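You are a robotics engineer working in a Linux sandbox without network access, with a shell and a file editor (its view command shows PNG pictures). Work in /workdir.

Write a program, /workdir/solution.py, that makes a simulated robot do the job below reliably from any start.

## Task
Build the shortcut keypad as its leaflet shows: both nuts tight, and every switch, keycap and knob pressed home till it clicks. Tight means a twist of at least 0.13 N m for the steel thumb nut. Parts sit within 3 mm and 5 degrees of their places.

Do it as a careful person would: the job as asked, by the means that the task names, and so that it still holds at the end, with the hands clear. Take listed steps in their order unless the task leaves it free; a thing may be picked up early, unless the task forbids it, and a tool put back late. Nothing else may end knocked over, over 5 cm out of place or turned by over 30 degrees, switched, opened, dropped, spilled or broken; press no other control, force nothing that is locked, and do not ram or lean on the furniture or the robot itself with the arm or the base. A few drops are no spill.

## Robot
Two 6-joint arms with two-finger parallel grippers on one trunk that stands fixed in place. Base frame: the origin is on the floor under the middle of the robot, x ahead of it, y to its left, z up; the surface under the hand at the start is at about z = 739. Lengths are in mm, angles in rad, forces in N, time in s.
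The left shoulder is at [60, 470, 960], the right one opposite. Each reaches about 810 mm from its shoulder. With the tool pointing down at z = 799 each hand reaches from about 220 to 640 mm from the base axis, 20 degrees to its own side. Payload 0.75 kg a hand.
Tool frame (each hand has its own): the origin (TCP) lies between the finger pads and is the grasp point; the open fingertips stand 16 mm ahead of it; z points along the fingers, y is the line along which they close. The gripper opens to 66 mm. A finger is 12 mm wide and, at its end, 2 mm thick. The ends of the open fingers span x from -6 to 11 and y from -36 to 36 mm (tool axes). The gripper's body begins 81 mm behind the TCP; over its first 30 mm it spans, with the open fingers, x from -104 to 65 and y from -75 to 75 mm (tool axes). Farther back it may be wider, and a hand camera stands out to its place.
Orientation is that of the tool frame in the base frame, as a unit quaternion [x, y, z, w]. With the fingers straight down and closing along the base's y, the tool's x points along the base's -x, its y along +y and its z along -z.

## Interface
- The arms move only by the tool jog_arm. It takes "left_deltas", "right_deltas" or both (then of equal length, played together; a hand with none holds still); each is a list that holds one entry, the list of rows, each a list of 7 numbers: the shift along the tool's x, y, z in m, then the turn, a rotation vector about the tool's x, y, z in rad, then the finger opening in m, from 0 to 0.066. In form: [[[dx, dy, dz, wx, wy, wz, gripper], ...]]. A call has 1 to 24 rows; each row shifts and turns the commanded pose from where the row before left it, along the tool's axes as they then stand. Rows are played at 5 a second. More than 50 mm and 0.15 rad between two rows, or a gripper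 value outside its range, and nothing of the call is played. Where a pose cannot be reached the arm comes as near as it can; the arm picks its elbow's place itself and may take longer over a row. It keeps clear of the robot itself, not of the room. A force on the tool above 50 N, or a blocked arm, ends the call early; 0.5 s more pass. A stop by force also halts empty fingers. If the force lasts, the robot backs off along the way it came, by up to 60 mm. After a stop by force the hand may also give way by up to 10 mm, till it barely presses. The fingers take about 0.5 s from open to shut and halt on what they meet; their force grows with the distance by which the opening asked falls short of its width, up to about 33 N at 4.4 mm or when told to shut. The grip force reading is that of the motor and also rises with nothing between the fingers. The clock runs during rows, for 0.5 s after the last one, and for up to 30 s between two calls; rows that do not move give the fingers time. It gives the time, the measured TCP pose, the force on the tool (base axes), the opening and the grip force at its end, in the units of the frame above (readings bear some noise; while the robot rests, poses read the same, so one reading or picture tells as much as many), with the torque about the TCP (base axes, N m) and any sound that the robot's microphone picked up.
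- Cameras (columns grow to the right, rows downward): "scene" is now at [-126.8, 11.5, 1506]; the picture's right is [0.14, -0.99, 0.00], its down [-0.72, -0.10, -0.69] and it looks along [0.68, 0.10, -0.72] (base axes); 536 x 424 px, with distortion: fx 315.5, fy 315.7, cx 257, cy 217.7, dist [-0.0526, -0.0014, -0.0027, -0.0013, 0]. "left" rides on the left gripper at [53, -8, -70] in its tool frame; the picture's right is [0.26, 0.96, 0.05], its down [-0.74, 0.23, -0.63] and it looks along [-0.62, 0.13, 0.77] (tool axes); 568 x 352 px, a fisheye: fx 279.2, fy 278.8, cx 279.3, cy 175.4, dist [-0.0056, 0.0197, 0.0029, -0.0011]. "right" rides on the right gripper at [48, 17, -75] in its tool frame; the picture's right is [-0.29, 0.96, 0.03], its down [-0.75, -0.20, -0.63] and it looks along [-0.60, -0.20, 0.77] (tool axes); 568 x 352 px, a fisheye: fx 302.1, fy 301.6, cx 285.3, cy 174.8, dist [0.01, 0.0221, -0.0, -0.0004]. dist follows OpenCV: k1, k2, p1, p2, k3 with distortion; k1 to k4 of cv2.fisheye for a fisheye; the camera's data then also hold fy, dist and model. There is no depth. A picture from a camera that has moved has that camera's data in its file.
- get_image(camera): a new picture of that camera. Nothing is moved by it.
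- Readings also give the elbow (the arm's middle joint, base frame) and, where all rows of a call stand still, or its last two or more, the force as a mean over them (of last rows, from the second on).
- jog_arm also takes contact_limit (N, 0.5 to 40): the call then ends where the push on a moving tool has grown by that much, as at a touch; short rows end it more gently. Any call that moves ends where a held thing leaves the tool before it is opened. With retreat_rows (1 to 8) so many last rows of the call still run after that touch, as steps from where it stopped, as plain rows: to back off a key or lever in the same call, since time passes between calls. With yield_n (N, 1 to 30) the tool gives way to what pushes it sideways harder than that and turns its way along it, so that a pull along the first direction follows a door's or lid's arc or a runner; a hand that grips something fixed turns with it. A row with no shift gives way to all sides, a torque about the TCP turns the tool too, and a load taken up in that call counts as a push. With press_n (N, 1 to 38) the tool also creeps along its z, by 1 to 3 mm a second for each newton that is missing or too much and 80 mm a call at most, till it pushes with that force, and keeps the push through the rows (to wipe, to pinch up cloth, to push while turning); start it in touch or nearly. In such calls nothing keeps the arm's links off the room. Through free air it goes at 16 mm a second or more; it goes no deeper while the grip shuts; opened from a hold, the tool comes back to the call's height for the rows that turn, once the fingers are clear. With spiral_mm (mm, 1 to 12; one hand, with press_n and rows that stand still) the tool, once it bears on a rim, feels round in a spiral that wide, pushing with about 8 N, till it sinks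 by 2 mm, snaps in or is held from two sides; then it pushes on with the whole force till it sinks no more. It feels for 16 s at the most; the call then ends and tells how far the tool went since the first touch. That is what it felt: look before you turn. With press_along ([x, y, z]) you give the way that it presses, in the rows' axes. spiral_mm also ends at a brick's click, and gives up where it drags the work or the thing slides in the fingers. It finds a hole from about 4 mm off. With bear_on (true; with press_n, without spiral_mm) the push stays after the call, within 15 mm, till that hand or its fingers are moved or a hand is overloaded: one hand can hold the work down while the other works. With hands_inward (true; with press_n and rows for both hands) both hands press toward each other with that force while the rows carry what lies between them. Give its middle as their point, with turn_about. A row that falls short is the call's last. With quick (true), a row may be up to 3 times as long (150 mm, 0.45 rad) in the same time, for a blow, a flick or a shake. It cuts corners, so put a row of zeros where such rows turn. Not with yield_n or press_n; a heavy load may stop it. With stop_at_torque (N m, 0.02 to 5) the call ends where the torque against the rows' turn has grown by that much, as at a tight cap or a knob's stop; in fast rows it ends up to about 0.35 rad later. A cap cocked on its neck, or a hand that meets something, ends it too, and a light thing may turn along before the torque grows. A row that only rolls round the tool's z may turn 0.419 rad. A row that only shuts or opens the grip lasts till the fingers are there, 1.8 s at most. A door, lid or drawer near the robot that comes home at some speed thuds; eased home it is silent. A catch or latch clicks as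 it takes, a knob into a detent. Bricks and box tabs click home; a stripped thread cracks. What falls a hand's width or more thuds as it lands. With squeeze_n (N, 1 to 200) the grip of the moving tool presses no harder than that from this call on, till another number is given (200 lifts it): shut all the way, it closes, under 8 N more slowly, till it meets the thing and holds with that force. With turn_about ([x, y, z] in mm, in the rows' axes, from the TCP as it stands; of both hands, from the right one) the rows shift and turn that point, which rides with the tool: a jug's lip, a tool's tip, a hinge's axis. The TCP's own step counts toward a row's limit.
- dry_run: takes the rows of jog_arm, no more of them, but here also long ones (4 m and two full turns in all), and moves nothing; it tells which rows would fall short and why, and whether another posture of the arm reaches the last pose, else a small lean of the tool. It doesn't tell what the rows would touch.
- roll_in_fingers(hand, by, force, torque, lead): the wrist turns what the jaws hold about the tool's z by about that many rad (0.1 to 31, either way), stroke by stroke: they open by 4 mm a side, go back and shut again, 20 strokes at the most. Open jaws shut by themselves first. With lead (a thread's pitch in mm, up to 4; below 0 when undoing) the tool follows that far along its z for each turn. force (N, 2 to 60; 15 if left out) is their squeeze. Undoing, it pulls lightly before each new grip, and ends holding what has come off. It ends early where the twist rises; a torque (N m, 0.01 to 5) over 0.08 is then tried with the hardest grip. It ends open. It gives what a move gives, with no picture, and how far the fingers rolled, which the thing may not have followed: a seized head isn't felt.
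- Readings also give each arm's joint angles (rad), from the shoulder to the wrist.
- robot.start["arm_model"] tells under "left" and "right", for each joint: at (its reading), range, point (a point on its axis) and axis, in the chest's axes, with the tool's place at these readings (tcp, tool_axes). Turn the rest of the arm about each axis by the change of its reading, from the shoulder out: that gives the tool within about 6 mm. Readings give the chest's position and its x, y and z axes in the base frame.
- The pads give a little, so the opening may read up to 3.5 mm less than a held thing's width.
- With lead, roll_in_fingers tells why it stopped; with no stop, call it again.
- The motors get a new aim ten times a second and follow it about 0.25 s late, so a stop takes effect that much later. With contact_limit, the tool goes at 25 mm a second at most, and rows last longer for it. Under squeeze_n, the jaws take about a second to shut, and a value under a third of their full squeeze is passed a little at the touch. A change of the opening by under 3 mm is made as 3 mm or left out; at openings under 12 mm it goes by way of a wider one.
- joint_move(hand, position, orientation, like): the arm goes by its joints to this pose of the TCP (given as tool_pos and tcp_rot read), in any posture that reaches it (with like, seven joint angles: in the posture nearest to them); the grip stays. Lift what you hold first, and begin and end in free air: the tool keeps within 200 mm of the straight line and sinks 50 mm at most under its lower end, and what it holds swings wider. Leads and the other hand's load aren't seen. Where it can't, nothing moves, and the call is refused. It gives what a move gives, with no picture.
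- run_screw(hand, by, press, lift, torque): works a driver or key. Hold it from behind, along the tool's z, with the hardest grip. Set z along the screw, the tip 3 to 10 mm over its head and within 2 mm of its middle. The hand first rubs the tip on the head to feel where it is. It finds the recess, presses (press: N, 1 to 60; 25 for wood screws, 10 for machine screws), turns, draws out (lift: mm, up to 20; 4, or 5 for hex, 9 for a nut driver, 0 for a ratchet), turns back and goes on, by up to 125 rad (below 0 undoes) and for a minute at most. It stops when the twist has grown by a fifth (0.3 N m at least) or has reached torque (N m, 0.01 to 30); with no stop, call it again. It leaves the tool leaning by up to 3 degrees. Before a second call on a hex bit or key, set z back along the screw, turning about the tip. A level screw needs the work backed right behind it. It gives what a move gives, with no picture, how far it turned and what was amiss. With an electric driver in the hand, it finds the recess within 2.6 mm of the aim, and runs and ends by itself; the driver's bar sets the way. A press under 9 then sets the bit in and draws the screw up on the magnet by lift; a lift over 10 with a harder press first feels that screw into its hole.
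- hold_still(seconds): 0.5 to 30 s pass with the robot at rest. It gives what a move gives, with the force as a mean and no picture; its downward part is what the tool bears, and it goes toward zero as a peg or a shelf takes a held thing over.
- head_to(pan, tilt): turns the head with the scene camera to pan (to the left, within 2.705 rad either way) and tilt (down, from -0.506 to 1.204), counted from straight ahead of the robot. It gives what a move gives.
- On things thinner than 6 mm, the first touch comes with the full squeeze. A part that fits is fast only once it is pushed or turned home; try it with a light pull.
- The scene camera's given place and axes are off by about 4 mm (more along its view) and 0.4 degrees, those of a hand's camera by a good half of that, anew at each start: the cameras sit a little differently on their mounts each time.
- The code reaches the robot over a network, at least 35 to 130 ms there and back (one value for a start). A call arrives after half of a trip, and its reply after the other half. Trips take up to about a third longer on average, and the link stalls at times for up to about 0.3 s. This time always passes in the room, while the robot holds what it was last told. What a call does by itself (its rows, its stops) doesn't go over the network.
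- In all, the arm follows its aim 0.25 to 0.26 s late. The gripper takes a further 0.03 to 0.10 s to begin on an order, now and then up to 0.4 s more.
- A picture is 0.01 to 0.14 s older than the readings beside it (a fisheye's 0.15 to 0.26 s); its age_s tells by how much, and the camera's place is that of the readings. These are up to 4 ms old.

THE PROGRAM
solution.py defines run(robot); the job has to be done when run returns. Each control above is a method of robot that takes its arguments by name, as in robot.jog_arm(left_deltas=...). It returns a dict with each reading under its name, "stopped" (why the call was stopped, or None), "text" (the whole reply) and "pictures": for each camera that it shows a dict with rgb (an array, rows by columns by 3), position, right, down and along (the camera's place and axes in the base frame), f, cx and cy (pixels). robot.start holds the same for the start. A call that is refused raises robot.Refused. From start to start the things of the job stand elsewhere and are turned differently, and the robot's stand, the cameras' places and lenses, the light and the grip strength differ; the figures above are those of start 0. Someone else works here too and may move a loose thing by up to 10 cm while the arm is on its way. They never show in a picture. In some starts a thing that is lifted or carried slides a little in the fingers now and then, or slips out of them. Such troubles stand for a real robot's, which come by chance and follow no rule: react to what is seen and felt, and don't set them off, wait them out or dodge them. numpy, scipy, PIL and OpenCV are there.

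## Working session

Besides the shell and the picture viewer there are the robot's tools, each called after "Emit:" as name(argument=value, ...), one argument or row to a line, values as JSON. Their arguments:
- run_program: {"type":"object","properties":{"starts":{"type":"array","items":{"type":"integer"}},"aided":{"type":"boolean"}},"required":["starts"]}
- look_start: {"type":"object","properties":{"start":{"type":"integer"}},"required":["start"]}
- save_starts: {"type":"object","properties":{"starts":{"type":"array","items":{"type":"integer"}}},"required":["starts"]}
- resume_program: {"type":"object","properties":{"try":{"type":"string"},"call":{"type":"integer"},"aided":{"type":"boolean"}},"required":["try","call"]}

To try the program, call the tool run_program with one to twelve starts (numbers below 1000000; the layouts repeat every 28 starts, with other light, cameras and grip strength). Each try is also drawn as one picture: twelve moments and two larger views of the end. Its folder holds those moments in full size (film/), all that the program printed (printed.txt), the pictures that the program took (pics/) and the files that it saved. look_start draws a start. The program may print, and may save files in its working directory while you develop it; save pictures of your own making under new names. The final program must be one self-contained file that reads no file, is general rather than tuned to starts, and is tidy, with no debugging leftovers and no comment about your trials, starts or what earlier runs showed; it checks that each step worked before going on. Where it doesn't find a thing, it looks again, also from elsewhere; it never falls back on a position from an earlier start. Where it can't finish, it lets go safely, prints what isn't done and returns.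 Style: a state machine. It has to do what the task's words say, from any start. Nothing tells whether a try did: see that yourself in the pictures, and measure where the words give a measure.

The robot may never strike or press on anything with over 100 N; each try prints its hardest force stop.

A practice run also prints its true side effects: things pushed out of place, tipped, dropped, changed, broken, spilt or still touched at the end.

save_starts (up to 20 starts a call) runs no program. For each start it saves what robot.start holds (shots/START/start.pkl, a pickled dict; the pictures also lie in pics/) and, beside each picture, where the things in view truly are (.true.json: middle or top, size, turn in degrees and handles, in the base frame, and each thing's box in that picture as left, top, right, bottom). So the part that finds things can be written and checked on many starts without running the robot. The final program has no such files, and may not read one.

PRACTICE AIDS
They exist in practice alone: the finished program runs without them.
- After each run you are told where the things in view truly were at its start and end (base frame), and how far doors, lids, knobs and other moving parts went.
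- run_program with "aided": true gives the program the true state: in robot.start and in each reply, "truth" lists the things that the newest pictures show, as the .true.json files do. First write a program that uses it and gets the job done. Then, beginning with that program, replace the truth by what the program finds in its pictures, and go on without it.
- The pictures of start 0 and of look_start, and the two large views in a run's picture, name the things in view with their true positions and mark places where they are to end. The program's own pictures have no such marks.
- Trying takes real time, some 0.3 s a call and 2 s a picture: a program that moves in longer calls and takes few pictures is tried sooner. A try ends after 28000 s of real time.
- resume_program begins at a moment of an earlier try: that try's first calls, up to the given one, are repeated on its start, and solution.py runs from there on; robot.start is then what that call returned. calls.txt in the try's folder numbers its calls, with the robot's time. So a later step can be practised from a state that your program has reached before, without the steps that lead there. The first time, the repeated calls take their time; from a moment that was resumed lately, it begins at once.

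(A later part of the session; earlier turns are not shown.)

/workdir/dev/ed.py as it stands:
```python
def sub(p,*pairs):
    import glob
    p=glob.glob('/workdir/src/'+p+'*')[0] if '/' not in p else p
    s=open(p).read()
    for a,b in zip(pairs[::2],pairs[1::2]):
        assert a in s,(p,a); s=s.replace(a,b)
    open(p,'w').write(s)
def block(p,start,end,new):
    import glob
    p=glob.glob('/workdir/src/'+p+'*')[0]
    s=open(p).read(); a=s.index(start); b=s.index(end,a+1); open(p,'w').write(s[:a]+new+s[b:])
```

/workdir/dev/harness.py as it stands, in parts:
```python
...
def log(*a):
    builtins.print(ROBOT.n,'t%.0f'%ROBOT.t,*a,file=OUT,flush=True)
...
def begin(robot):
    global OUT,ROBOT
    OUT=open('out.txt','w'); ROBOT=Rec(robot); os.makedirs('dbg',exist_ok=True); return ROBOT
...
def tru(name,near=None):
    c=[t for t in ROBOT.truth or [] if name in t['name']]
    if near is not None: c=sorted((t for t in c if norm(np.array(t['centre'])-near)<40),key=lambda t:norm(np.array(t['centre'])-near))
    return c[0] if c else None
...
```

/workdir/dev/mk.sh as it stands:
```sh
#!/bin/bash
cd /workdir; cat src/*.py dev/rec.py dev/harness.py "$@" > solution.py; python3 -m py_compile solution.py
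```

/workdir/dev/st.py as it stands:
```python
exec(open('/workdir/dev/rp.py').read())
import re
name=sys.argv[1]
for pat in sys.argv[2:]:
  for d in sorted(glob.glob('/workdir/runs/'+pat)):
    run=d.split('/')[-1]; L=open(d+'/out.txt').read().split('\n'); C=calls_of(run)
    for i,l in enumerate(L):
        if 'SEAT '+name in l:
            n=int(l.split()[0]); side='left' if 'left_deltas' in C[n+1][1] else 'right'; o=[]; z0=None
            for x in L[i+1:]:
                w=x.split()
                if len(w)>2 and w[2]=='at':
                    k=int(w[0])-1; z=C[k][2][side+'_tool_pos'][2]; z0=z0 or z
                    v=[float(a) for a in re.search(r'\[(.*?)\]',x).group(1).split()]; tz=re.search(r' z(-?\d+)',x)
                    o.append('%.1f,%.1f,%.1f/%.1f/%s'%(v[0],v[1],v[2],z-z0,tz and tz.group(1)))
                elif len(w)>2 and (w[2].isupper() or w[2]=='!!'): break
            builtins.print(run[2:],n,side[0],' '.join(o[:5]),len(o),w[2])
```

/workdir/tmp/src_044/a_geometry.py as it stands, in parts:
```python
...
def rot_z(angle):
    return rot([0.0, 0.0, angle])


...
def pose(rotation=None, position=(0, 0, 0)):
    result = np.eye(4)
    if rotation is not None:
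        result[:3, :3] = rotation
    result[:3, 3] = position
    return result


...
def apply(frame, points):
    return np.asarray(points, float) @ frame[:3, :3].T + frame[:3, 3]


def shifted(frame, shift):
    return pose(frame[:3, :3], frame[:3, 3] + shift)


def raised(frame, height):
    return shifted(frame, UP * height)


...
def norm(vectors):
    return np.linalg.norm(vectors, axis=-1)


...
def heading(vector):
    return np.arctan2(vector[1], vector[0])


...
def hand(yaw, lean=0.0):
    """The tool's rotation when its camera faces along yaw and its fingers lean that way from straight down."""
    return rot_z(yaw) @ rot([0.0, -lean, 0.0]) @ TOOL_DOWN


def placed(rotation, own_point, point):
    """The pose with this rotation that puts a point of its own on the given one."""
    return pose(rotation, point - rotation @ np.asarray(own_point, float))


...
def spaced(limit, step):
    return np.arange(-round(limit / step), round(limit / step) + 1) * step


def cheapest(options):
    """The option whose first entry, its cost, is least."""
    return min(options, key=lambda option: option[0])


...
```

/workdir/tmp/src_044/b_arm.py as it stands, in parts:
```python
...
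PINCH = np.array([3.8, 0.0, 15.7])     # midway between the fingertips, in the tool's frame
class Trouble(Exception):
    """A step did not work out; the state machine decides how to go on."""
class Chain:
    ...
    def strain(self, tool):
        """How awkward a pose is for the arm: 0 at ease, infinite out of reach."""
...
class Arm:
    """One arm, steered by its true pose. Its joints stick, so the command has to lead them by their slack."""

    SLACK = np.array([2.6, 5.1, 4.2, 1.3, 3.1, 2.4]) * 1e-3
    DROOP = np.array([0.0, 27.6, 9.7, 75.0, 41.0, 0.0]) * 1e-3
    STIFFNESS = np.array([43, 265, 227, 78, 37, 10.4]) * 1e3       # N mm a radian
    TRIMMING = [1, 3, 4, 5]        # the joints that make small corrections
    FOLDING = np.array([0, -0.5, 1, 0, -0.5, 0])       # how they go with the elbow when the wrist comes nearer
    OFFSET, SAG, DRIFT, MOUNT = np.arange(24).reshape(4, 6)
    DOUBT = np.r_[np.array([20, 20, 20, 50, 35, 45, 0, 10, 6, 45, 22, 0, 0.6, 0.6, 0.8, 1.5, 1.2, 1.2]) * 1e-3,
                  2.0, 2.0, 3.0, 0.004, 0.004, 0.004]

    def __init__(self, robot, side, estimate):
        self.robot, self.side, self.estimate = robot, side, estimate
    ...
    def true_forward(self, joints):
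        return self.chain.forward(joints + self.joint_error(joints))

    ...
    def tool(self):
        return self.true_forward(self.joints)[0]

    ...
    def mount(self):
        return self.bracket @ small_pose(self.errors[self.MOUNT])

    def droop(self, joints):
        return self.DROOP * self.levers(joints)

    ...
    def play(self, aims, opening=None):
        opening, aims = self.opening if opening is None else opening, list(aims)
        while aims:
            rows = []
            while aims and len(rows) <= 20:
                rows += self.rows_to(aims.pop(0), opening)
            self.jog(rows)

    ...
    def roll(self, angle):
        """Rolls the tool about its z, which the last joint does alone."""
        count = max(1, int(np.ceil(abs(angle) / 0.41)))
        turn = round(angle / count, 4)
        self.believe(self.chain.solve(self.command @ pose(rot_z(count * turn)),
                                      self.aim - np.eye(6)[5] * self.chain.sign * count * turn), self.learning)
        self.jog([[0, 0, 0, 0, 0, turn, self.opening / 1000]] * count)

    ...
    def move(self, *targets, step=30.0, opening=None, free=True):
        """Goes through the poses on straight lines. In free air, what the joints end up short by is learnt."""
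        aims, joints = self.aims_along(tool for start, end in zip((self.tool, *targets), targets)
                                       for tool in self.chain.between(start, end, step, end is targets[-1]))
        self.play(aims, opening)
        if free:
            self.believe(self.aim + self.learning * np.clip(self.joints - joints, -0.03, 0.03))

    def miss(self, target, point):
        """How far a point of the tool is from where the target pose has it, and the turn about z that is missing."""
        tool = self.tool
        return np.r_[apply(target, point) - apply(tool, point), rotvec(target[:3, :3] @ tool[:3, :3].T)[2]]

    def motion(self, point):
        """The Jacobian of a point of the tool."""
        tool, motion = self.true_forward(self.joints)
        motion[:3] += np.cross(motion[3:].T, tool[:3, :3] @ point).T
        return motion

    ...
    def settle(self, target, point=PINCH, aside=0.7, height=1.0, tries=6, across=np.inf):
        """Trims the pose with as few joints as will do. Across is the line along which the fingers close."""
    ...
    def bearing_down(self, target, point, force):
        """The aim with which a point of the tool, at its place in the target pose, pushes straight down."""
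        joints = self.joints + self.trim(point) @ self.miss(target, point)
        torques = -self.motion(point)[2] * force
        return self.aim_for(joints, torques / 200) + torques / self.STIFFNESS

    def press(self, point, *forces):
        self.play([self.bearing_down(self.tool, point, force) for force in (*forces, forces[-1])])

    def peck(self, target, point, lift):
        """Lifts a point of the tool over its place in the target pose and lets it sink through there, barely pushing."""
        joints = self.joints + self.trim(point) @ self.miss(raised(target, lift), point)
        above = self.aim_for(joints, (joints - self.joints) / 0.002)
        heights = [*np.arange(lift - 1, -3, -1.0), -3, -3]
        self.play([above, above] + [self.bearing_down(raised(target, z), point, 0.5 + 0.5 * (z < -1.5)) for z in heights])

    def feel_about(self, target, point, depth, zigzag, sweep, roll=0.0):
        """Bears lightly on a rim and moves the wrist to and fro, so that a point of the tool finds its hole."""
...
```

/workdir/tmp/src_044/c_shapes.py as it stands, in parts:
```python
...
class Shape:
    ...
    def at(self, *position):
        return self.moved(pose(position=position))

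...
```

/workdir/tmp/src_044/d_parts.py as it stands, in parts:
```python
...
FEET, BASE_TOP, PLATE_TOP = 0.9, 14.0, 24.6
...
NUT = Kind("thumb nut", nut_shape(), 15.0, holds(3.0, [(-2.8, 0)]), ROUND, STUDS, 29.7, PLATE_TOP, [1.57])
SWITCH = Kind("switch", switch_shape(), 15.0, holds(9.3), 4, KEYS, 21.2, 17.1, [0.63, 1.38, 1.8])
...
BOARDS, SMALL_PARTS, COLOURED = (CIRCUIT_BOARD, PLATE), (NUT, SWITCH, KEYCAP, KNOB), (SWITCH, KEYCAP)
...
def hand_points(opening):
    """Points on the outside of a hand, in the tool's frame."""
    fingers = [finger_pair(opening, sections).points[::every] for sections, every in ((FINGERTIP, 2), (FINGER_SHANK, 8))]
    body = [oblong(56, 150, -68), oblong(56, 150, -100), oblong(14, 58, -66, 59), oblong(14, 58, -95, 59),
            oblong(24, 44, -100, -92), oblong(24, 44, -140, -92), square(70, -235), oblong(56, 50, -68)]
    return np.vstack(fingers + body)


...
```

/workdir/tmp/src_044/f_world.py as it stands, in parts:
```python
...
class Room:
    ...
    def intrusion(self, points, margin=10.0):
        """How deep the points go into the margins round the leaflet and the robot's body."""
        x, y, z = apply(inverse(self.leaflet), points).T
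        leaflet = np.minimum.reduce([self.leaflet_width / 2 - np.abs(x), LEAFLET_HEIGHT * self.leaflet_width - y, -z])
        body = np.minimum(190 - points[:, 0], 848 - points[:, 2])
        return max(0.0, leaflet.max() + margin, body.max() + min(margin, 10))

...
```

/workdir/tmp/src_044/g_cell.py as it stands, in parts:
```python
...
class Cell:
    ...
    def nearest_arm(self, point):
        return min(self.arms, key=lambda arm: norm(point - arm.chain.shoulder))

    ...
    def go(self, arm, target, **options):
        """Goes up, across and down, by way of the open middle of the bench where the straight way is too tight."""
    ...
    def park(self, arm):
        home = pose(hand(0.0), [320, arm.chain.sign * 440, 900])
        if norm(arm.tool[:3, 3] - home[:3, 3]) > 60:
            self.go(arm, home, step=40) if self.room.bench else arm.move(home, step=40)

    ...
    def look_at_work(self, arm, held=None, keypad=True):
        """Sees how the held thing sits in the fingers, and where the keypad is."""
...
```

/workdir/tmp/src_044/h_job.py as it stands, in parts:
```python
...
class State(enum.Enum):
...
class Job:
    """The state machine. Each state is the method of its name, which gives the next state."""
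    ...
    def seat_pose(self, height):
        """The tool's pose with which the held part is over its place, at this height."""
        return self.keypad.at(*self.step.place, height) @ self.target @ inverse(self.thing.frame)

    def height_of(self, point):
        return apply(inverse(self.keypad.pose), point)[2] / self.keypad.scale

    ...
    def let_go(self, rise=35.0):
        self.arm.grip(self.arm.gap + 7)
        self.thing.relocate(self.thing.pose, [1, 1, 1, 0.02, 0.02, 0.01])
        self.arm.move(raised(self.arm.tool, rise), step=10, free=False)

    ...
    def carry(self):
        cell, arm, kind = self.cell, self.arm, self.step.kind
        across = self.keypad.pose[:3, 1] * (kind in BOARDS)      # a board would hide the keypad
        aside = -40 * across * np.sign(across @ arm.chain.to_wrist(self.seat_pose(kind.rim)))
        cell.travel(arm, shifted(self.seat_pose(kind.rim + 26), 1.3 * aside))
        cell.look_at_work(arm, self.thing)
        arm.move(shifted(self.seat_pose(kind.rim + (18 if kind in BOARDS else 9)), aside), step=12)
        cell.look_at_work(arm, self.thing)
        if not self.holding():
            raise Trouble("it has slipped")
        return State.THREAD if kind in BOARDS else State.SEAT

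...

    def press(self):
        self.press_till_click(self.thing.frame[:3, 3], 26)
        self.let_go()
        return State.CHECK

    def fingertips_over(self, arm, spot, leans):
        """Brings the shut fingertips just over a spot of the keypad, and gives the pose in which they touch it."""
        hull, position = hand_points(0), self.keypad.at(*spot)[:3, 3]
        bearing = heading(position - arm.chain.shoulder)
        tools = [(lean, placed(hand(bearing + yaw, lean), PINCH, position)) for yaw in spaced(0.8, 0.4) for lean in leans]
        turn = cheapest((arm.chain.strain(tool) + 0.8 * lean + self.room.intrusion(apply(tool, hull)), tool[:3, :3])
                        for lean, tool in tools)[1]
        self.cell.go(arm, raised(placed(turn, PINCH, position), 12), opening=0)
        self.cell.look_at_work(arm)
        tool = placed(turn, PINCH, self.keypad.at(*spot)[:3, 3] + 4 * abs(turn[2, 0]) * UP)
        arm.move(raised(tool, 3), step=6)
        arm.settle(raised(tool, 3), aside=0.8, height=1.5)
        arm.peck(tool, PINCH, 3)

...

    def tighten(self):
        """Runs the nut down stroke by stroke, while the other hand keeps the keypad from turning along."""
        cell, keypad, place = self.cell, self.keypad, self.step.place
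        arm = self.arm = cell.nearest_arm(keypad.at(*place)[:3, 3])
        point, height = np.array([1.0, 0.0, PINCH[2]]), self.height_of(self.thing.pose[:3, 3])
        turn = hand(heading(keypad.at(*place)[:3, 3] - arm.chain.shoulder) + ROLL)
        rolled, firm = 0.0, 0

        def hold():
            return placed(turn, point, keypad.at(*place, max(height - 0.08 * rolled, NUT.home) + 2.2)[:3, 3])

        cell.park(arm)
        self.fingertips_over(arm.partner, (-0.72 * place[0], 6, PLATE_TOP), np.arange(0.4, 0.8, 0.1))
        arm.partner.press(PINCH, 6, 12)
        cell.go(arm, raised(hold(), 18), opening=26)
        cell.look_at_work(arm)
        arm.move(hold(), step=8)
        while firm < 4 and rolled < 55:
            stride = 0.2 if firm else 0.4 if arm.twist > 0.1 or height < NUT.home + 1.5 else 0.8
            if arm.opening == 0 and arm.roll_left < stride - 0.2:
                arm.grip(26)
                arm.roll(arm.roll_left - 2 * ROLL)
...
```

View /workdir/start0/pics/000_scene.png

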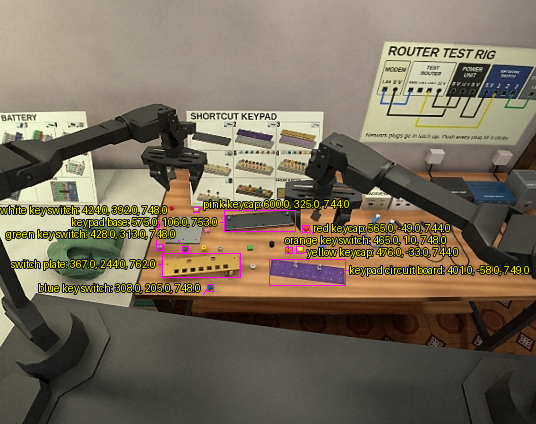

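```bash
cd /workdir && cat > dev/ex13.py <<'E'
def run(robot):
    global JOB
    robot=begin(robot); JOB=Job(robot); c=JOB.cell; a=c.arms[1]
    for P in ([400,-250,739],):
        P=np.array(P,float); b=heading(P-a.chain.shoulder); R=rot_z(-b)
        T=placed(hand(b),PINCH,P)
        a.move(raised(T,60),opening=0); a.move(raised(T,20),step=10); a.move(raised(T,-25),step=5,free=False)
        base=a.bearing_down(a.tool,PINCH,25); a.play([base]*3); q0=a.joints
        def show(tag):
            log(tag,'dev',((a.aim-a.joints+a.droop(a.joints))*1000).round(1),'dq',((a.joints-q0)*1000).round(1),'F',(R@a.reply['right_contact_force']).round(1),'M',(R@a.reply['right_torque']).round(2))
        show('start'); log(a.tool[:3,3],a.motion(PINCH)[:3].T@R.T)
        for j,amp in ((4,0.08),(3,0.08),(0,0.04),(2,0.03),(1,0.03)):
            for s in (0.25,0.5,0.75,1,0.5,0,-0.25,-0.5,-0.75,-1,-0.5,0):
                try: a.play([base+np.eye(6)[j]*amp*s]*3)
                except Trouble as e: log(e); return
                show('j%d %5.2f'%(j,s))
        a.move(raised(T,60),free=False)
E
dev/mk.sh dev/ex13.py
```

```text
(no output)
```

Emit:
run_program(
  starts=[28],
  aided=true,
)

```text
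start 28: the program crashed; ended at 9 s after 3 calls; force stops 1, the hardest at 64 N; side effects: none; picture: runs/045_start28/film.png
truly, at the start (base frame, mm): keypad base middle [575.0, 106.0, 753.0], turned -76.0 degrees; keypad circuit board middle [401.0, -58.0, 749.0], turned -91.0 degrees; switch plate middle [367.0, 244.0, 762.0], turned -75.0 degrees; steel thumb nut middle [446.0, 207.0, 744.0], turned 48.0 degrees; steel thumb nut middle [393.0, 99.0, 744.0], turned -71.0 degrees; pink key switch middle [510.0, 263.0, 748.0], turned -145.0 degrees; orange key switch middle [465.0, 1.0, 748.0], turned -21.0 degrees; yellow key switch middle [437.0, 255.0, 748.0], turned 15.0 degrees; red key switch middle [591.0, 410.0, 748.0], turned 41.0 degrees; green key switch middle [428.0, 313.0, 748.0], turned -95.0 degrees; blue key switch middle [308.0, 205.0, 748.0], turned -52.0 degrees; white key switch middle [424.0, 392.0, 748.0], turned 22.0 degrees; pink keycap middle [600.0, 325.0, 744.0], turned 82.0 degrees; yellow keycap middle [476.0, -33.0, 744.0], turned 4.0 degrees; green keycap middle [462.0, 118.0, 744.0], turned -80.0 degrees; blue keycap middle [493.0, -101.0, 744.0], turned -108.0 degrees
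truly, at the end (base frame, mm): keypad base middle [575.0, 106.0, 753.0], turned -76.0 degrees; keypad circuit board middle [401.0, -58.0, 749.0], turned -91.0 degrees; switch plate middle [367.0, 244.0, 762.0], turned -75.0 degrees; steel thumb nut middle [446.0, 207.0, 744.0], turned 48.0 degrees; steel thumb nut middle [393.0, 99.0, 744.0], turned -71.0 degrees; pink key switch middle [510.0, 263.0, 748.0], turned -145.0 degrees; orange key switch middle [465.0, 1.0, 748.0], turned -21.0 degrees; yellow key switch middle [437.0, 255.0, 748.0], turned 15.0 degrees; red key switch middle [591.0, 410.0, 748.0], turned 41.0 degrees; green key switch middle [428.0, 313.0, 748.0], turned -95.0 degrees; blue key switch middle [308.0, 205.0, 748.0], turned -52.0 degrees; white key switch middle [424.0, 392.0, 748.0], turned 22.0 degrees; pink keycap middle [600.0, 325.0, 744.0], turned 82.0 degrees; yellow keycap middle [476.0, -33.0, 744.0], turned 4.0 degrees; green keycap middle [462.0, 118.0, 744.0], turned -80.0 degrees; blue keycap middle [493.0, -101.0, 744.0], turned -108.0 degrees
Traceback (most recent call last):
  File "solution.py", line 2124, in run
    a.move(raised(T,60),opening=0); a.move(raised(T,20),step=10); a.move(raised(T,-25),step=5,free=False)
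                                                                  ~~~~~~^^^^^^^^^^^^^^^^^^^^^^^^^^^^^^^^^
  File "solution.py", line 2057, in g
    r=f(self,*a,**k)
  File "solution.py", line 403, in move
    self.play(aims, opening)
    ~~~~~~~~~^^^^^^^^^^^^^^^
  File "solution.py", line 374, in play
    self.jog(rows)
    ~~~~~~~~^^^^^^
  File "solution.py", line 366, in jog
    raise Trouble(f"the {self.side} arm was stopped: {reply['stopped']}")
<run_path>.Trouble: the right arm was stopped: stopped in row 10 (right hand): the force on the tool passed its limit at 64 N (the readings are from after the stop); the commanded pose is now the measured one
```

```bash
cd /workdir && sed 's/  */ /g; s/\[ /[/g' runs/045_start28/out.txt | cut -d' ' -f3- | cut -c1-130
```

```text
>> stopped in row 10 (right hand): the force on the tool passed its limit at 64 N (the readings are from after the stop); the comm
```

```bash
cd /workdir && python3 - <<'E'
exec(open('dev/ed.py').read())
sub('/workdir/dev/ex13.py',"a.move(raised(T,20),step=10); a.move(raised(T,-25),step=5,free=False)","""a.move(raised(T,40),step=10)
        for z in range(35,-40,-5):
            a.move(raised(T,z),step=5,free=False); log(z,a.miss(raised(T,z),PINCH),R@a.reply['right_contact_force'])
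            if a.miss(raised(T,z),PINCH)[2]<-5: break""")
E
dev/mk.sh dev/ex13.py
```

```text
(no output)
```

Emit:
run_program(
  starts=[28],
  aided=true,
)

```text
start 28: the program ran to its end; ended at 26 s after 20 calls; force stops 1, the hardest at 61 N; side effects: none; picture: runs/046_start28/film.png
truly, at the start (base frame, mm): keypad base middle [575.0, 106.0, 753.0], turned -76.0 degrees; keypad circuit board middle [401.0, -58.0, 749.0], turned -91.0 degrees; switch plate middle [367.0, 244.0, 762.0], turned -75.0 degrees; steel thumb nut middle [446.0, 207.0, 744.0], turned 48.0 degrees; steel thumb nut middle [393.0, 99.0, 744.0], turned -71.0 degrees; pink key switch middle [510.0, 263.0, 748.0], turned -145.0 degrees; orange key switch middle [465.0, 1.0, 748.0], turned -21.0 degrees; yellow key switch middle [437.0, 255.0, 748.0], turned 15.0 degrees; red key switch middle [591.0, 410.0, 748.0], turned 41.0 degrees; green key switch middle [428.0, 313.0, 748.0], turned -95.0 degrees; blue key switch middle [308.0, 205.0, 748.0], turned -52.0 degrees; white key switch middle [424.0, 392.0, 748.0], turned 22.0 degrees; pink keycap middle [600.0, 325.0, 744.0], turned 82.0 degrees; yellow keycap middle [476.0, -33.0, 744.0], turned 4.0 degrees; green keycap middle [462.0, 118.0, 744.0], turned -80.0 degrees; blue keycap middle [493.0, -101.0, 744.0], turned -108.0 degrees
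truly, at the end (base frame, mm): keypad base middle [575.0, 106.0, 753.0], turned -76.0 degrees; keypad circuit board middle [401.0, -58.0, 749.0], turned -91.0 degrees; switch plate middle [367.0, 244.0, 762.0], turned -75.0 degrees; steel thumb nut middle [446.0, 207.0, 744.0], turned 48.0 degrees; steel thumb nut middle [393.0, 99.0, 744.0], turned -71.0 degrees; pink key switch middle [510.0, 263.0, 748.0], turned -145.0 degrees; orange key switch middle [465.0, 1.0, 748.0], turned -21.0 degrees; yellow key switch middle [437.0, 255.0, 748.0], turned 15.0 degrees; red key switch middle [591.0, 410.0, 748.0], turned 41.0 degrees; green key switch middle [428.0, 313.0, 748.0], turned -95.0 degrees; blue key switch middle [308.0, 205.0, 748.0], turned -52.0 degrees; white key switch middle [424.0, 392.0, 748.0], turned 22.0 degrees; pink keycap middle [600.0, 325.0, 744.0], turned 82.0 degrees; yellow keycap middle [476.0, -33.0, 744.0], turned 4.0 degrees; green keycap middle [462.0, 118.0, 744.0], turned -80.0 degrees; blue keycap middle [493.0, -101.0, 744.0], turned -108.0 degrees
```

```bash
cd /workdir && sed 's/  */ /g; s/\[ /[/g' runs/046_start28/out.txt | cut -d' ' -f3- | cut -c1-130
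```

```text
35 [0.03 -0.13 0.49 0. ] [3.22 -0.54 3.3 ]
30 [-0.27 -0.23 0.39 0. ] [2.71 0.51 3.3 ]
25 [-0.27 -0.33 0.29 0. ] [2.72 -0.21 2.8 ]
20 [-0.07 -0.33 -0.11 0. ] [2.69 0.29 2.9 ]
15 [-0.17 -0.33 0.09 0. ] [2.85 0.18 2.7 ]
10 [0.46 0.17 0.89 0. ] [1.61 -0.45 2.9 ]
5 [0.48 0.11 0.48 0. ] [0.53 -0.1 4. ]
0 [0.03 -0.03 -0.31 0. ] [1.35 0.8 4.9 ]
-5 [-0.1 -0.04 -5.2 0. ] [-7.07 -0.07 16.6 ]
start dev [1.5 56.2 27. -2.9 -3.2 3.7] dq [0. 0. 0. 0. 0. 0.] F [6.7 -0. 29.1] M [-0.05 0.42 0. ]
[403.4 -248.1 754.9] [[0.21 405.06 0. ]
0.35 -405.06]
0.69 -193.38]
144.46 0.28]
0.79 3.74]
3.69 0.01]]
j4 0.25 dev [0.9 55.5 28.6 -0.9 13.5 1.5] dq [0.6 0.8 -1.6 -2.1 3.3 2.1] F [9. -0.1 22.9] M [0.05 -0.31 0. ]
j4 0.50 dev [0. 55.8 28.5 2. 32.7 -1.5] dq [1.5 0.5 -1.5 -5. 4.1 5.2] F [19.3 1.2 19.1] M [0.01 -0.27 0.02]
j4 0.75 dev [-0.7 55.8 27.4 2.3 47.4 -4.9] dq [2.2 0.5 -0.4 -5.2 9.3 8.6] F [19.6 0.2 15.5] M [0.06 -0.64 0. ]
j4 1.00 dev [-0.9 54.9 29.2 3.6 34.6 -8. ] dq [2.4 1.2 -2.2 -6.5 42. 11.7] F [16.9 -0.4 15.7] M [-0.05 -0.81 0.04]
j4 0.50 dev [0.6 56.5 24.5 -0.2 2.7 -1.8] dq [0.9 -0.4 2.4 -2.8 33.9 5.5] F [7.7 -0. 29.4] M [-0.03 -0.08 -0.04]
j4 0.00 dev [2. 58.9 18.5 -3.3 -26.9 1.9] dq [-0.5 -2.9 8.4 0.3 23.6 1.8] F [-4.1 1.1 40.3] M [0.02 0.38 -0.02]
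j4 -0.25 dev [1.3 62.7 10.7 -2.8 -34.7 -0.9] dq [0.1 -6.7 16.3 -0.1 11.4 4.6] F [-8.8 -0.5 46.5] M [0.02 0.97 -0.02]
>> stopped in row 2 (right hand): the force on the tool passed its limit at 61 N (the readings are from after the stop); the comma
the right arm was stopped: stopped in row 2 (right hand): the force on the tool passed its limit at 61 N (the readings are from af
```

```bash
cd /workdir && cat > dev/ex13.py <<'E'
def run(robot):
    global JOB
    robot=begin(robot); JOB=Job(robot); c=JOB.cell
    P=np.array(tru('keypad base')['centre']); a=c.nearest_arm(P); log(P,a.side)
    c.park(a.partner)
    for lean,Ks in ((0.45,((227,37),(227,60),(227,85),(350,85),(350,130),(350,400),(227,400))),(0.0,((227,85),(350,85),(150,85),(600,85))),(0.8,((300,60),(300,85),(300,130)))):
      for Ke,Kw in Ks:
        b=heading(P-a.chain.shoulder); R=rot_z(-b); a.STIFFNESS=np.array([43,265,Ke,50,Kw,10.4])*1e3
        T=placed(hand(b,lean),PINCH,P)
        try:
            a.move(raised(T,50),opening=0); a.move(raised(T,20),step=10)
            for z in range(15,-40,-5):
                a.move(raised(T,z),step=5,free=False)
                if a.miss(raised(T,z),PINCH)[2]<-3: break
            p0=apply(a.tool,PINCH); out=[]
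            for f in (8,14,20,26,30):
                a.play([a.bearing_down(a.tool,PINCH,g) for g in (f-2,f,f)]); out.append((R@(apply(a.tool,PINCH)-p0))[0])
            log(lean,Ke,Kw,'drift',np.round(out,1),(R@(apply(a.tool,PINCH)-p0)).round(1),'F',(R@a.reply[a.side+'_contact_force']).round(1))
            a.play([a.bearing_down(a.tool,PINCH,g) for g in (10,3,1,1)])
            P[:2]+=(apply(a.tool,PINCH)-p0)[:2]
            a.move(raised(a.tool,40),free=False)
        except Trouble as e: log(e)
E
dev/mk.sh dev/ex13.py
```

```text
(no output)
```

Emit:
run_program(
  starts=[35,38],
  aided=true,
)

```text
start 35: the program ran to its end; ended at 272 s after 197 calls; force stops 0; side effects: none; picture: runs/047_start35/film.png
truly, at the start (base frame, mm): keypad base middle [434.0, -18.0, 752.0], turned -67.0 degrees; keypad circuit board middle [581.0, 357.0, 747.0], turned -174.0 degrees; switch plate middle [320.0, -108.0, 750.0], turned 92.0 degrees; steel thumb nut middle [252.0, -30.0, 742.0], turned -169.0 degrees; steel thumb nut middle [516.0, -221.0, 742.0], turned -148.0 degrees; blue key switch middle [258.0, 98.0, 746.0], turned 22.0 degrees; yellow key switch middle [299.0, 315.0, 746.0], turned 152.0 degrees; green key switch middle [548.0, 51.0, 746.0], turned 15.0 degrees; pink key switch middle [250.0, 313.0, 746.0], turned -23.0 degrees; red key switch middle [356.0, 230.0, 746.0], turned 91.0 degrees; white key switch middle [376.0, 138.0, 746.0], turned 66.0 degrees; blue keycap middle [400.0, -269.0, 742.0], turned -28.0 degrees; orange keycap middle [415.0, -179.0, 742.0], turned 161.0 degrees; yellow keycap middle [511.0, -164.0, 742.0], turned -38.0 degrees; green keycap middle [263.0, -96.0, 742.0], turned 6.0 degrees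; pink keycap middle [538.0, 0.0, 742.0], turned 174.0 degrees
truly, at the end (base frame, mm): keypad base middle [422.0, -30.0, 752.0], turned -70.0 degrees; keypad circuit board middle [581.0, 357.0, 747.0], turned -174.0 degrees; switch plate middle [320.0, -108.0, 750.0], turned 92.0 degrees; steel thumb nut middle [252.0, -30.0, 742.0], turned -169.0 degrees; blue key switch middle [258.0, 98.0, 746.0], turned 22.0 degrees; orange key switch middle [428.0, 275.0, 752.0], turned -177.0 degrees; yellow key switch middle [299.0, 315.0, 746.0], turned 152.0 degrees; green key switch middle [548.0, 51.0, 746.0], turned 15.0 degrees; pink key switch middle [250.0, 313.0, 746.0], turned -23.0 degrees; red key switch middle [356.0, 230.0, 746.0], turned 91.0 degrees; white key switch middle [376.0, 138.0, 746.0], turned 66.0 degrees; blue keycap middle [400.0, -269.0, 742.0], turned -28.0 degrees; orange keycap middle [415.0, -179.0, 742.0], turned 161.0 degrees; yellow keycap middle [511.0, -164.0, 742.0], turned -38.0 degrees; green keycap middle [263.0, -96.0, 742.0], turned 6.0 degrees; pink keycap middle [538.0, 0.0, 742.0], turned 174.0 degrees

start 38: the program ran to its end; ended at 252 s after 187 calls; force stops 0; side effects: none; picture: runs/047_start38/film.png
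truly, at the start (base frame, mm): keypad base middle [490.0, 88.0, 743.0], turned -79.0 degrees; keypad circuit board middle [296.0, 234.0, 747.0], turned -90.0 degrees; switch plate middle [323.0, -42.0, 741.0], turned 89.0 degrees; steel thumb nut middle [462.0, 412.0, 733.0], turned -1.0 degrees; steel thumb nut middle [425.0, 95.0, 733.0], turned -27.0 degrees; pink key switch middle [297.0, 376.0, 737.0], turned 47.0 degrees; orange key switch middle [561.0, 381.0, 737.0], turned 39.0 degrees; yellow key switch middle [532.0, 328.0, 737.0], turned -74.0 degrees; green key switch middle [455.0, 241.0, 737.0], turned 5.0 degrees; blue key switch middle [407.0, 369.0, 743.0], turned 7.0 degrees; white key switch middle [261.0, 83.0, 737.0], turned -147.0 degrees; pink keycap middle [399.0, -188.0, 733.0], turned -100.0 degrees; orange keycap middle [587.0, -158.0, 733.0], turned 145.0 degrees; yellow keycap middle [408.0, 178.0, 733.0], turned -16.0 degrees; green keycap middle [470.0, -144.0, 733.0], turned 69.0 degrees; red keycap middle [432.0, -36.0, 733.0], turned -140.0 degrees
truly, at the end (base frame, mm): keypad base middle [462.0, 114.0, 743.0], turned -79.0 degrees; keypad circuit board middle [296.0, 234.0, 747.0], turned -90.0 degrees; switch plate middle [323.0, -42.0, 741.0], turned 89.0 degrees; steel thumb nut middle [462.0, 412.0, 733.0], turned -1.0 degrees; steel thumb nut middle [378.0, 124.0, 733.0], turned -30.0 degrees; pink key switch middle [297.0, 376.0, 737.0], turned 47.0 degrees; yellow key switch middle [532.0, 328.0, 737.0], turned -74.0 degrees; green key switch middle [455.0, 241.0, 737.0], turned 5.0 degrees; blue key switch middle [407.0, 369.0, 743.0], turned 7.0 degrees; white key switch middle [261.0, 83.0, 737.0], turned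 -147.0 degrees; pink keycap middle [399.0, -188.0, 733.0], turned -100.0 degrees; yellow keycap middle [404.0, 177.0, 733.0], turned -5.0 degrees; green keycap middle [470.0, -144.0, 733.0], turned 69.0 degrees; red keycap middle [432.0, -36.0, 733.0], turned -140.0 degrees; blue keycap middle [382.0, 77.0, 733.0], turned -26.0 degrees; white keycap middle [264.0, -74.0, 733.0], turned -51.0 degrees
```

```bash
cd /workdir && for s in 35 38; do sed 's/  */ /g; s/\[ /[/g' runs/047_start$s/out.txt | grep -v " move " | cut -d' ' -f3- | cut -c1-130; done
```

```text
[434. -18. 752.] right
0.45 227 37 drift [-5.5 -8.5 -12.6 -17.4 -21.8] [-21.8 1.4 -9.1] F [26.5 0.4 29.1]
0.45 227 60 drift [-0. -0.2 -1.1 -2.3 -3.9] [-3.9 0.2 -0.4] F [29.1 -0.1 29.1]
0.45 227 85 drift [0. -0. -0. -0. -0.1] [-0.1 0. -0.4] F [21.2 -0.7 26.4]
0.45 350 85 drift [-0. -0.1 -0.1 -0.1 0.1] [0.1 0. -0.3] F [11.8 -0.4 27.3]
0.45 350 130 drift [-0. 0.1 0.1 0. 0.1] [0.1 -0.1 -0.3] F [12.6 -1. 27.4]
0.45 350 400 drift [0.5 0.6 0.6 0.6 0.8] [0.8 0. -0.4] F [3.5 -0.5 32.3]
0.45 227 400 drift [0. 0. 0.1 0.2 0.2] [0.2 -0.2 -0.3] F [11.6 -0.1 32.4]
0.0 227 85 drift [0. -0. 0. 0. 0.1] [0.1 -0.2 -0.2] F [12.6 -0.5 34.4]
0.0 350 85 drift [0. 0. 0.1 0.2 0.2] [0.2 -0.1 -0.2] F [9.8 -0.5 31.1]
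0.0 150 85 drift [0. -0. 0. 0.1 0.1] [0.1 -0.1 0.1] F [26. 0.2 33.5]
0.0 600 85 drift [-0.1 -0. -0.1 0. 0.1] [0.1 -0.3 -0.1] F [-3. 0. 29.9]
0.8 300 60 drift [-0.1 -0.8 -1.8 -3.9 -6.1] [-6.1 -1.3 -0.8] F [18.3 0.9 27.8]
0.8 300 85 drift [-0.7 -1.1 -1.1 -1.2 -1.3] [-1.3 -1.7 -1.3] F [15.2 -1.2 26.7]
0.8 300 130 drift [-0.1 -0.1 -0.3 -0.3 -0.6] [-0.6 -0.5 -0.5] F [3.1 0.6 34.3]
[490. 88. 743.] left
0.45 227 37 drift [-0.9 -4.3 -9.1 -15. -22.1] [-22.1 0.3 -1.4] F [17. -0.9 32.2]
0.45 227 60 drift [-0.3 -1.6 -2.6 -4.8 -6.7] [-6.7 -0.1 -0.9] F [16.8 0.8 31.2]
0.45 227 85 drift [-0.4 -1.2 -2.4 -2.7 -3.7] [-3.7 0.2 -0.5] F [21.2 -0.4 30.3]
0.45 350 85 drift [0.2 -0.2 -0.9 -2.1 -2.3] [-2.3 0.1 -0.6] F [9.8 -0.2 28.3]
0.45 350 130 drift [-0. -0. 0.1 0.1 0.1] [0.1 -0.1 -0.5] F [13.5 -0.5 27.7]
0.45 350 400 drift [0.7 0.7 0.9 1. 0.9] [0.9 0.3 -0.6] F [4.4 -0.5 33.7]
0.45 227 400 drift [0.3 0.2 0.3 0.3 0.3] [0.3 -0.1 -0.4] F [11.6 -0.1 33.5]
0.0 227 85 drift [0.1 0.1 0.1 0.1 0.2] [0.2 0.1 -0.4] F [11.5 0.4 34.8]
0.0 350 85 drift [-0. -0. 0.1 0.1 0.1] [0.1 0. -0.3] F [-2.8 0.3 31.1]
0.0 150 85 drift [0.1 0.2 0.2 -0.9 -1.6] [-1.6 0.1 -0.6] F [25.6 -0.8 35.7]
0.0 600 85 drift [0. 0. 0. 0.1 0.1] [0.1 0.2 -0.3] F [-2.6 -0.3 31.9]
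0.8 300 60 drift [-0.2 -1.8 -3.5 -6.2 -9. ] [-9. -0.2 -1. ] F [7.6 -0.6 33.6]
0.8 300 85 drift [-0.5 -1.2 -2.2 -3. -4.7] [-4.7 0.1 -0.6] F [12.8 0.4 27.4]
0.8 300 130 drift [0.1 -0. -0.2 -0.8 -1.4] [-1.4 -0.2 -0.3] F [6.7 0.2 30.1]
```

```bash
cd /workdir && sed -n '/def seat(self)/,/def press_till/p' tmp/src_043/h_job.py | head -40; python3 dev/st.py thumb '04[23]*' | cut -c1-200 | head -30
```

```text
    def seat(self):
        """Lowers a small part gently until it sinks into its seat or is held by it from the side."""
        cell, arm, kind = self.cell, self.arm, self.step.kind
        bias, self.clicks = np.zeros(3), arm.clicks

        def miss():
            return arm.miss(self.seat_pose(kind.rim), self.thing.frame[:3, 3])[:3]

        def lean_on(shift):
            tool = shifted(self.seat_pose(kind.rim), shift - miss()[2] * UP)
            arm.play([arm.bearing_down(tool, self.thing.frame[:3, 3], 1.2)] * 3)

        def is_caught():
            aside = unit(arm.tool[:3, 1] * [1, 1, 0])
            lean_on(4.5 * aside)
            cell.look_at_work(arm, self.thing)
            caught = abs(miss() @ aside) < 1.2
            lean_on(0 * aside)
            return caught

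        for attempt in range(10):
            arm.peck(shifted(self.seat_pose(kind.rim), bias), self.thing.frame[:3, 3], 5 if kind is SWITCH else 3)
            bias[:2] = np.clip(bias[:2] + 0.6 * miss()[:2], -3, 3)
            if kind is NUT:
                arm.feel_about(self.seat_pose(kind.rim), self.thing.frame[:3, 3], 3, 0.010, 0.008 * (-1) ** attempt)
            cell.look_at_work(arm, self.thing)
            if arm.clicks > self.clicks or norm(miss()[:2]) < 1.4 and (miss()[2] > 2.0 or miss()[2] > -0.5 and is_caught()):
                self.step.placed = True
                return State.START_THREAD if kind is NUT else State.PRESS
        raise Trouble("it does not sink into its seat")

    def press_till_click(self, point, most):
2_start29 568 l -0.5,0.5,29.6/0.0/29 0.2,-0.8,29.3/0.1/29 -0.0,-0.7,29.4/0.2/29 -0.0,-0.6,29.2/0.1/29 -0.0,-0.7,29.4/0.1/29 10 !!
2_start29 639 l 1.2,-0.3,26.8/0.0/29 1 START_THREAD
2_start29 759 r 0.1,0.3,27.8/0.0/29 1 START_THREAD
2_start31 425 r 0.9,0.3,28.1/0.0/None 1 START_THREAD
2_start31 534 l -0.2,0.3,28.7/0.0/None 1 START_THREAD
2_start32 382 l 0.5,0.5,27.7/0.0/30 1 START_THREAD
2_start32 609 r 0.1,-0.1,28.8/0.0/30 1 START_THREAD
2_start37 352 r 0.6,-0.2,26.6/0.0/27 1 START_THREAD
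2_start37 612 l -0.1,0.2,27.5/0.0/27 1 START_THREAD
3_start33 322 l 0.5,0.1,28.6/0.0/30 0.5,0.2,28.6/0.0/30 2 START_THREAD
3_start33 450 r -0.2,0.2,29.4/0.0/30 -0.2,0.0,29.2/-0.1/30 2 START_THREAD
3_start34 346 l -0.3,0.1,29.8/0.0/30 -0.5,0.1,29.9/0.2/30 2 START_THREAD
3_start34 489 r 0.2,-0.4,29.0/0.0/30 -0.1,-0.4,29.4/0.0/30 2 START_THREAD
3_start38 408 l 0.4,-0.1,29.4/0.0/30 0.3,-0.1,29.5/0.1/30 2 START_THREAD
3_start38 564 r 0.0,-0.5,29.5/0.0/30 -0.3,1.3,30.0/-0.1/30 -0.1,0.4,29.5/-0.2/30 -0.2,0.3,29.6/-0.5/30 4 START_THREAD
3_start41 507 l 0.0,0.1,27.3/0.0/28 1 START_THREAD
3_start41 673 r -0.1,0.4,27.8/0.0/28 -0.2,0.2,27.9/0.0/28 2 START_THREAD
```

```bash
cd /workdir
python3 - <<'E'
exec(open('dev/ed.py').read())
sub('b_arm',"np.array([43, 265, 227, 78, 37, 10.4]) * 1e3 ","np.array([43, 265, 380, 110, 170, 40]) * 1e3 ")
block('h_job',"    def seat(self):","    def press(self):",'''    def seat_by_touch(self, sunk):
        """The tool's pose on the rim, if the held part has sunk by so much: a touch tells the depth that the camera can't."""
        arm, point, target = self.arm, self.thing.frame[:3, 3], self.seat_pose(self.step.kind.rim)
        sight = arm.tool[:3, :3] @ (point - arm.mount[:3, 3])
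        return shifted(target, sight * (sunk - arm.miss(target, point)[2]) / sight[2])

    def seat(self):
        """Touches down beside the seat, then feels for it until the part sinks deeper than there."""
        cell, arm, kind = self.cell, self.arm, self.step.kind
        point, arm.clicked = self.thing.frame[:3, 3], False

        def sunk():
            return arm.miss(arm.true_forward(on_rim)[0], point)[2]

        for beside in ([0, 3.2, 0], [0, -3.6, 0], [3.6, 0, 0]):
            arm.peck(shifted(self.seat_pose(kind.rim), self.keypad.pose[:3, :3] @ beside), point, 5 if kind is SWITCH else 3)
            on_rim, bias = arm.joints, np.zeros(3)
            for attempt in range(5):
                cell.look_at_work(arm, self.thing)
                target = self.seat_by_touch(sunk())
                if arm.clicked or sunk() > 1.1 and norm(arm.miss(target, point)[:2]) < 2:
                    self.step.placed = True
                    return State.PRESS
                if sunk() < 0:
                    on_rim = arm.joints
                arm.peck(shifted(target, bias), point, 3)
                bias[:2] = np.clip(bias[:2] + 0.6 * arm.miss(target, point)[:2], -3, 3)
                if sunk() < 1.8:
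                    arm.feel_about(target, point, 3, 0.010, 0.008 * (-1) ** attempt)
            arm.move(raised(arm.tool, 10), step=5, free=False)
        raise Trouble("it does not sink into its seat")

    def press_till_click(self, point, most):
        arm, start, force = self.arm, self.arm.tool, 2
        while not arm.clicked and force < most and arm.force < 43 + 2 * self.step.setbacks and norm(arm.miss(start, point)[:2]) < 5:
            force += 6 if force < 26 else 4
            arm.press(point, force - 2, force)
        arm.press(point, *np.geomspace(force, 1, 4)[1:])

''')
block('h_job',"    def fingertips_over","    def tighten",'''    def fingertips_on(self, arm, spot, leans):
        """Sets the shut fingertips on a spot of the keypad, and gives their point that touches it."""
        hull, position = hand_points(0), self.keypad.at(*spot)[:3, 3]
        bearing = heading(position - arm.chain.shoulder)
        tools = [(lean, placed(hand(bearing + yaw, lean), PINCH, position)) for yaw in spaced(0.8, 0.4) for lean in leans]
        _, lean, tool = cheapest((arm.chain.strain(tool) + 0.8 * lean + self.room.intrusion(apply(tool, hull)), lean, tool)
                                 for lean, tool in tools)
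        self.cell.go(arm, raised(tool, 14), opening=0)
        self.cell.look_at_work(arm)
        point = PINCH + [min(25 * lean, 4.5), 0, 0]
        tool = placed(tool[:3, :3], point, self.keypad.at(*spot)[:3, 3])
        arm.move(raised(tool, 3), step=6)
        arm.settle(raised(tool, 3), point, 0.8, 1.5)
        arm.peck(tool, point, 3)
        return point

    def push_home(self):
        """Pushes the part down with the shut fingertips; a switch is rocked first, so that its peg finds the board's hole."""
        arm = self.arm = self.cell.nearest_arm(self.thing.pose[:3, 3])
        top, arm.clicked = self.height_of(self.thing.pose[:3, 3]) + self.step.kind.height, False
        self.cell.park(arm.partner)
        point = self.fingertips_on(arm, (*self.step.place, top), np.arange(0, 0.8, 0.1))
        if self.step.kind is SWITCH:
            arm.feel_about(arm.tool, point, 4, 0.008, 0.008)
        self.press_till_click(point, 42)
        arm.move(raised(arm.tool, 35), step=10, free=False)
        if not arm.clicked:
            raise Trouble("it did not click")
        return State.TICK_OFF

    def start_thread(self):
        """Feels the nut onto its stud and gives it a first turn. It may catch at once, so it is not taken away again."""
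        arm, point = self.arm, self.thing.frame[:3, 3]
        target, self.step.placed = self.seat_pose(NUT.rim), True
        for attempt in range(5):
            arm.peck(target, point, 3)
            arm.feel_about(target, point, 3, 0.010, 0.008 * (-1) ** attempt)
            self.cell.look_at_work(arm, self.thing)
            target = self.seat_by_touch(0.7)
            if norm(arm.miss(target, point)[:2]) < 1.1 + 0.3 * attempt:
                break
        arm.roll(arm.roll_left)
        self.let_go()
        return State.CHECK

''')
sub('h_job',"""        self.fingertips_over(arm.partner, (-0.72 * place[0], 6, PLATE_TOP), np.arange(0.4, 0.8, 0.1))
        arm.partner.press(PINCH, 6, 12)""","""        arm.partner.press(self.fingertips_on(arm.partner, (-0.72 * place[0], 6, PLATE_TOP), np.arange(0.4, 0.8, 0.1)), 6, 14)""",
"return State.THREAD if kind in BOARDS else State.SEAT","return State.THREAD if kind in BOARDS else State.START_THREAD if kind is NUT else State.SEAT")
E
cat dev/zb2.py | head -40
```

```text
exec(open('/workdir/dev/rp.py').read())
import re
RES={}
variants=[(1.2,1.0,1),(3,1.0,1),(2,0.5,1),(1.2,0.3,1),(2,0.3,3),(3,0.5,3)]
src=open('/workdir/src/f_things.py').read()
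for d in sorted(glob.glob('/workdir/runs/044*')):
    run=d.split('/')[-1]; L=open(d+'/out.txt').read().split('\n'); C=calls_of(run)
    for i,l in enumerate(L):
        if ' PLAN ' in l and 'direct' in l and 'board' not in L[i+1] and 'plate' not in L[i+1]:
            k=next((k for k in range(i,len(L)) if ' SEAT ' in L[k] or '!!' in L[k]),None)
            if k is None or '!!' in L[k]: continue
            n0=int(l.split()[0]); ng=int(next(x for x in L[i:] if ' gap ' in x).split()[0]); ns=int(L[k].split()[0])
            js=replay(run,ns,'SEAT'); js.arm.note(C[ns+1][2]); T=inverse(js.keypad.pose)@js.arm.tool; row=[]
            for sz,sh,bl in variants:
                j=replay(run,n0,'PLAN'); m=j.sighting.matches[j.step.kind]; j.plan(); th=j.thing
                z=th.frame[2,3]-j.room.bench; t=[t for t in C[n0][2]['truth'] if norm(np.array(t['centre'][:2])-th.frame[:2,3])<14]
                tile=6*(z>5.5); th.relocate(raised(th.frame,(z-tile)*(sh-1)),[1.5,1.5,sz,.003,.003,0.05*(j.step.kind.symmetry!=ROUND)+0.001])
                for n in range(n0+1,ng):
                    if C[n][0]=='get_image':
                        v=view_at(j,n)
                        if bl>1:
                            eye=inverse(th.in_camera(v))[:3,3]; th.MODEL_ERROR=Thing.MODEL_ERROR; 
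                            sp=j.cell.estimate.spread
                            j.cell.estimate.spread=lambda J,sp=sp,eye=eye:sp(J)+block_diag(np.outer(eye,eye)*(bl*bl-1)*(0.5*norm(eye)/290/10)**2,np.zeros((3,3)))
                        th.watch(v,[0.3,0.3,0.2,0,0,0],support=0.4,in_view=0.2)
                        j.cell.estimate.__dict__.pop('spread',None)
                j.arm.note(C[ng-1][2] if C[ng-1][0]=='jog_arm' else C[ng-2][2])
                row.append((T@inverse(j.arm.tool)@th.pose)[2,3]/j.keypad.scale)
            RES.setdefault(j.step.kind.name,[]).append([z-tile,(T@js.thing.frame)[2,3]/j.keypad.scale]+row)
for k,v in RES.items(): v=np.array(v); builtins.print(k,len(v),'\n mean',v.mean(0),'\n sd',v.std(0),'\n max',(v-v.mean(0)).max(0),'\n min',(v-v.mean(0)).min(0))
```

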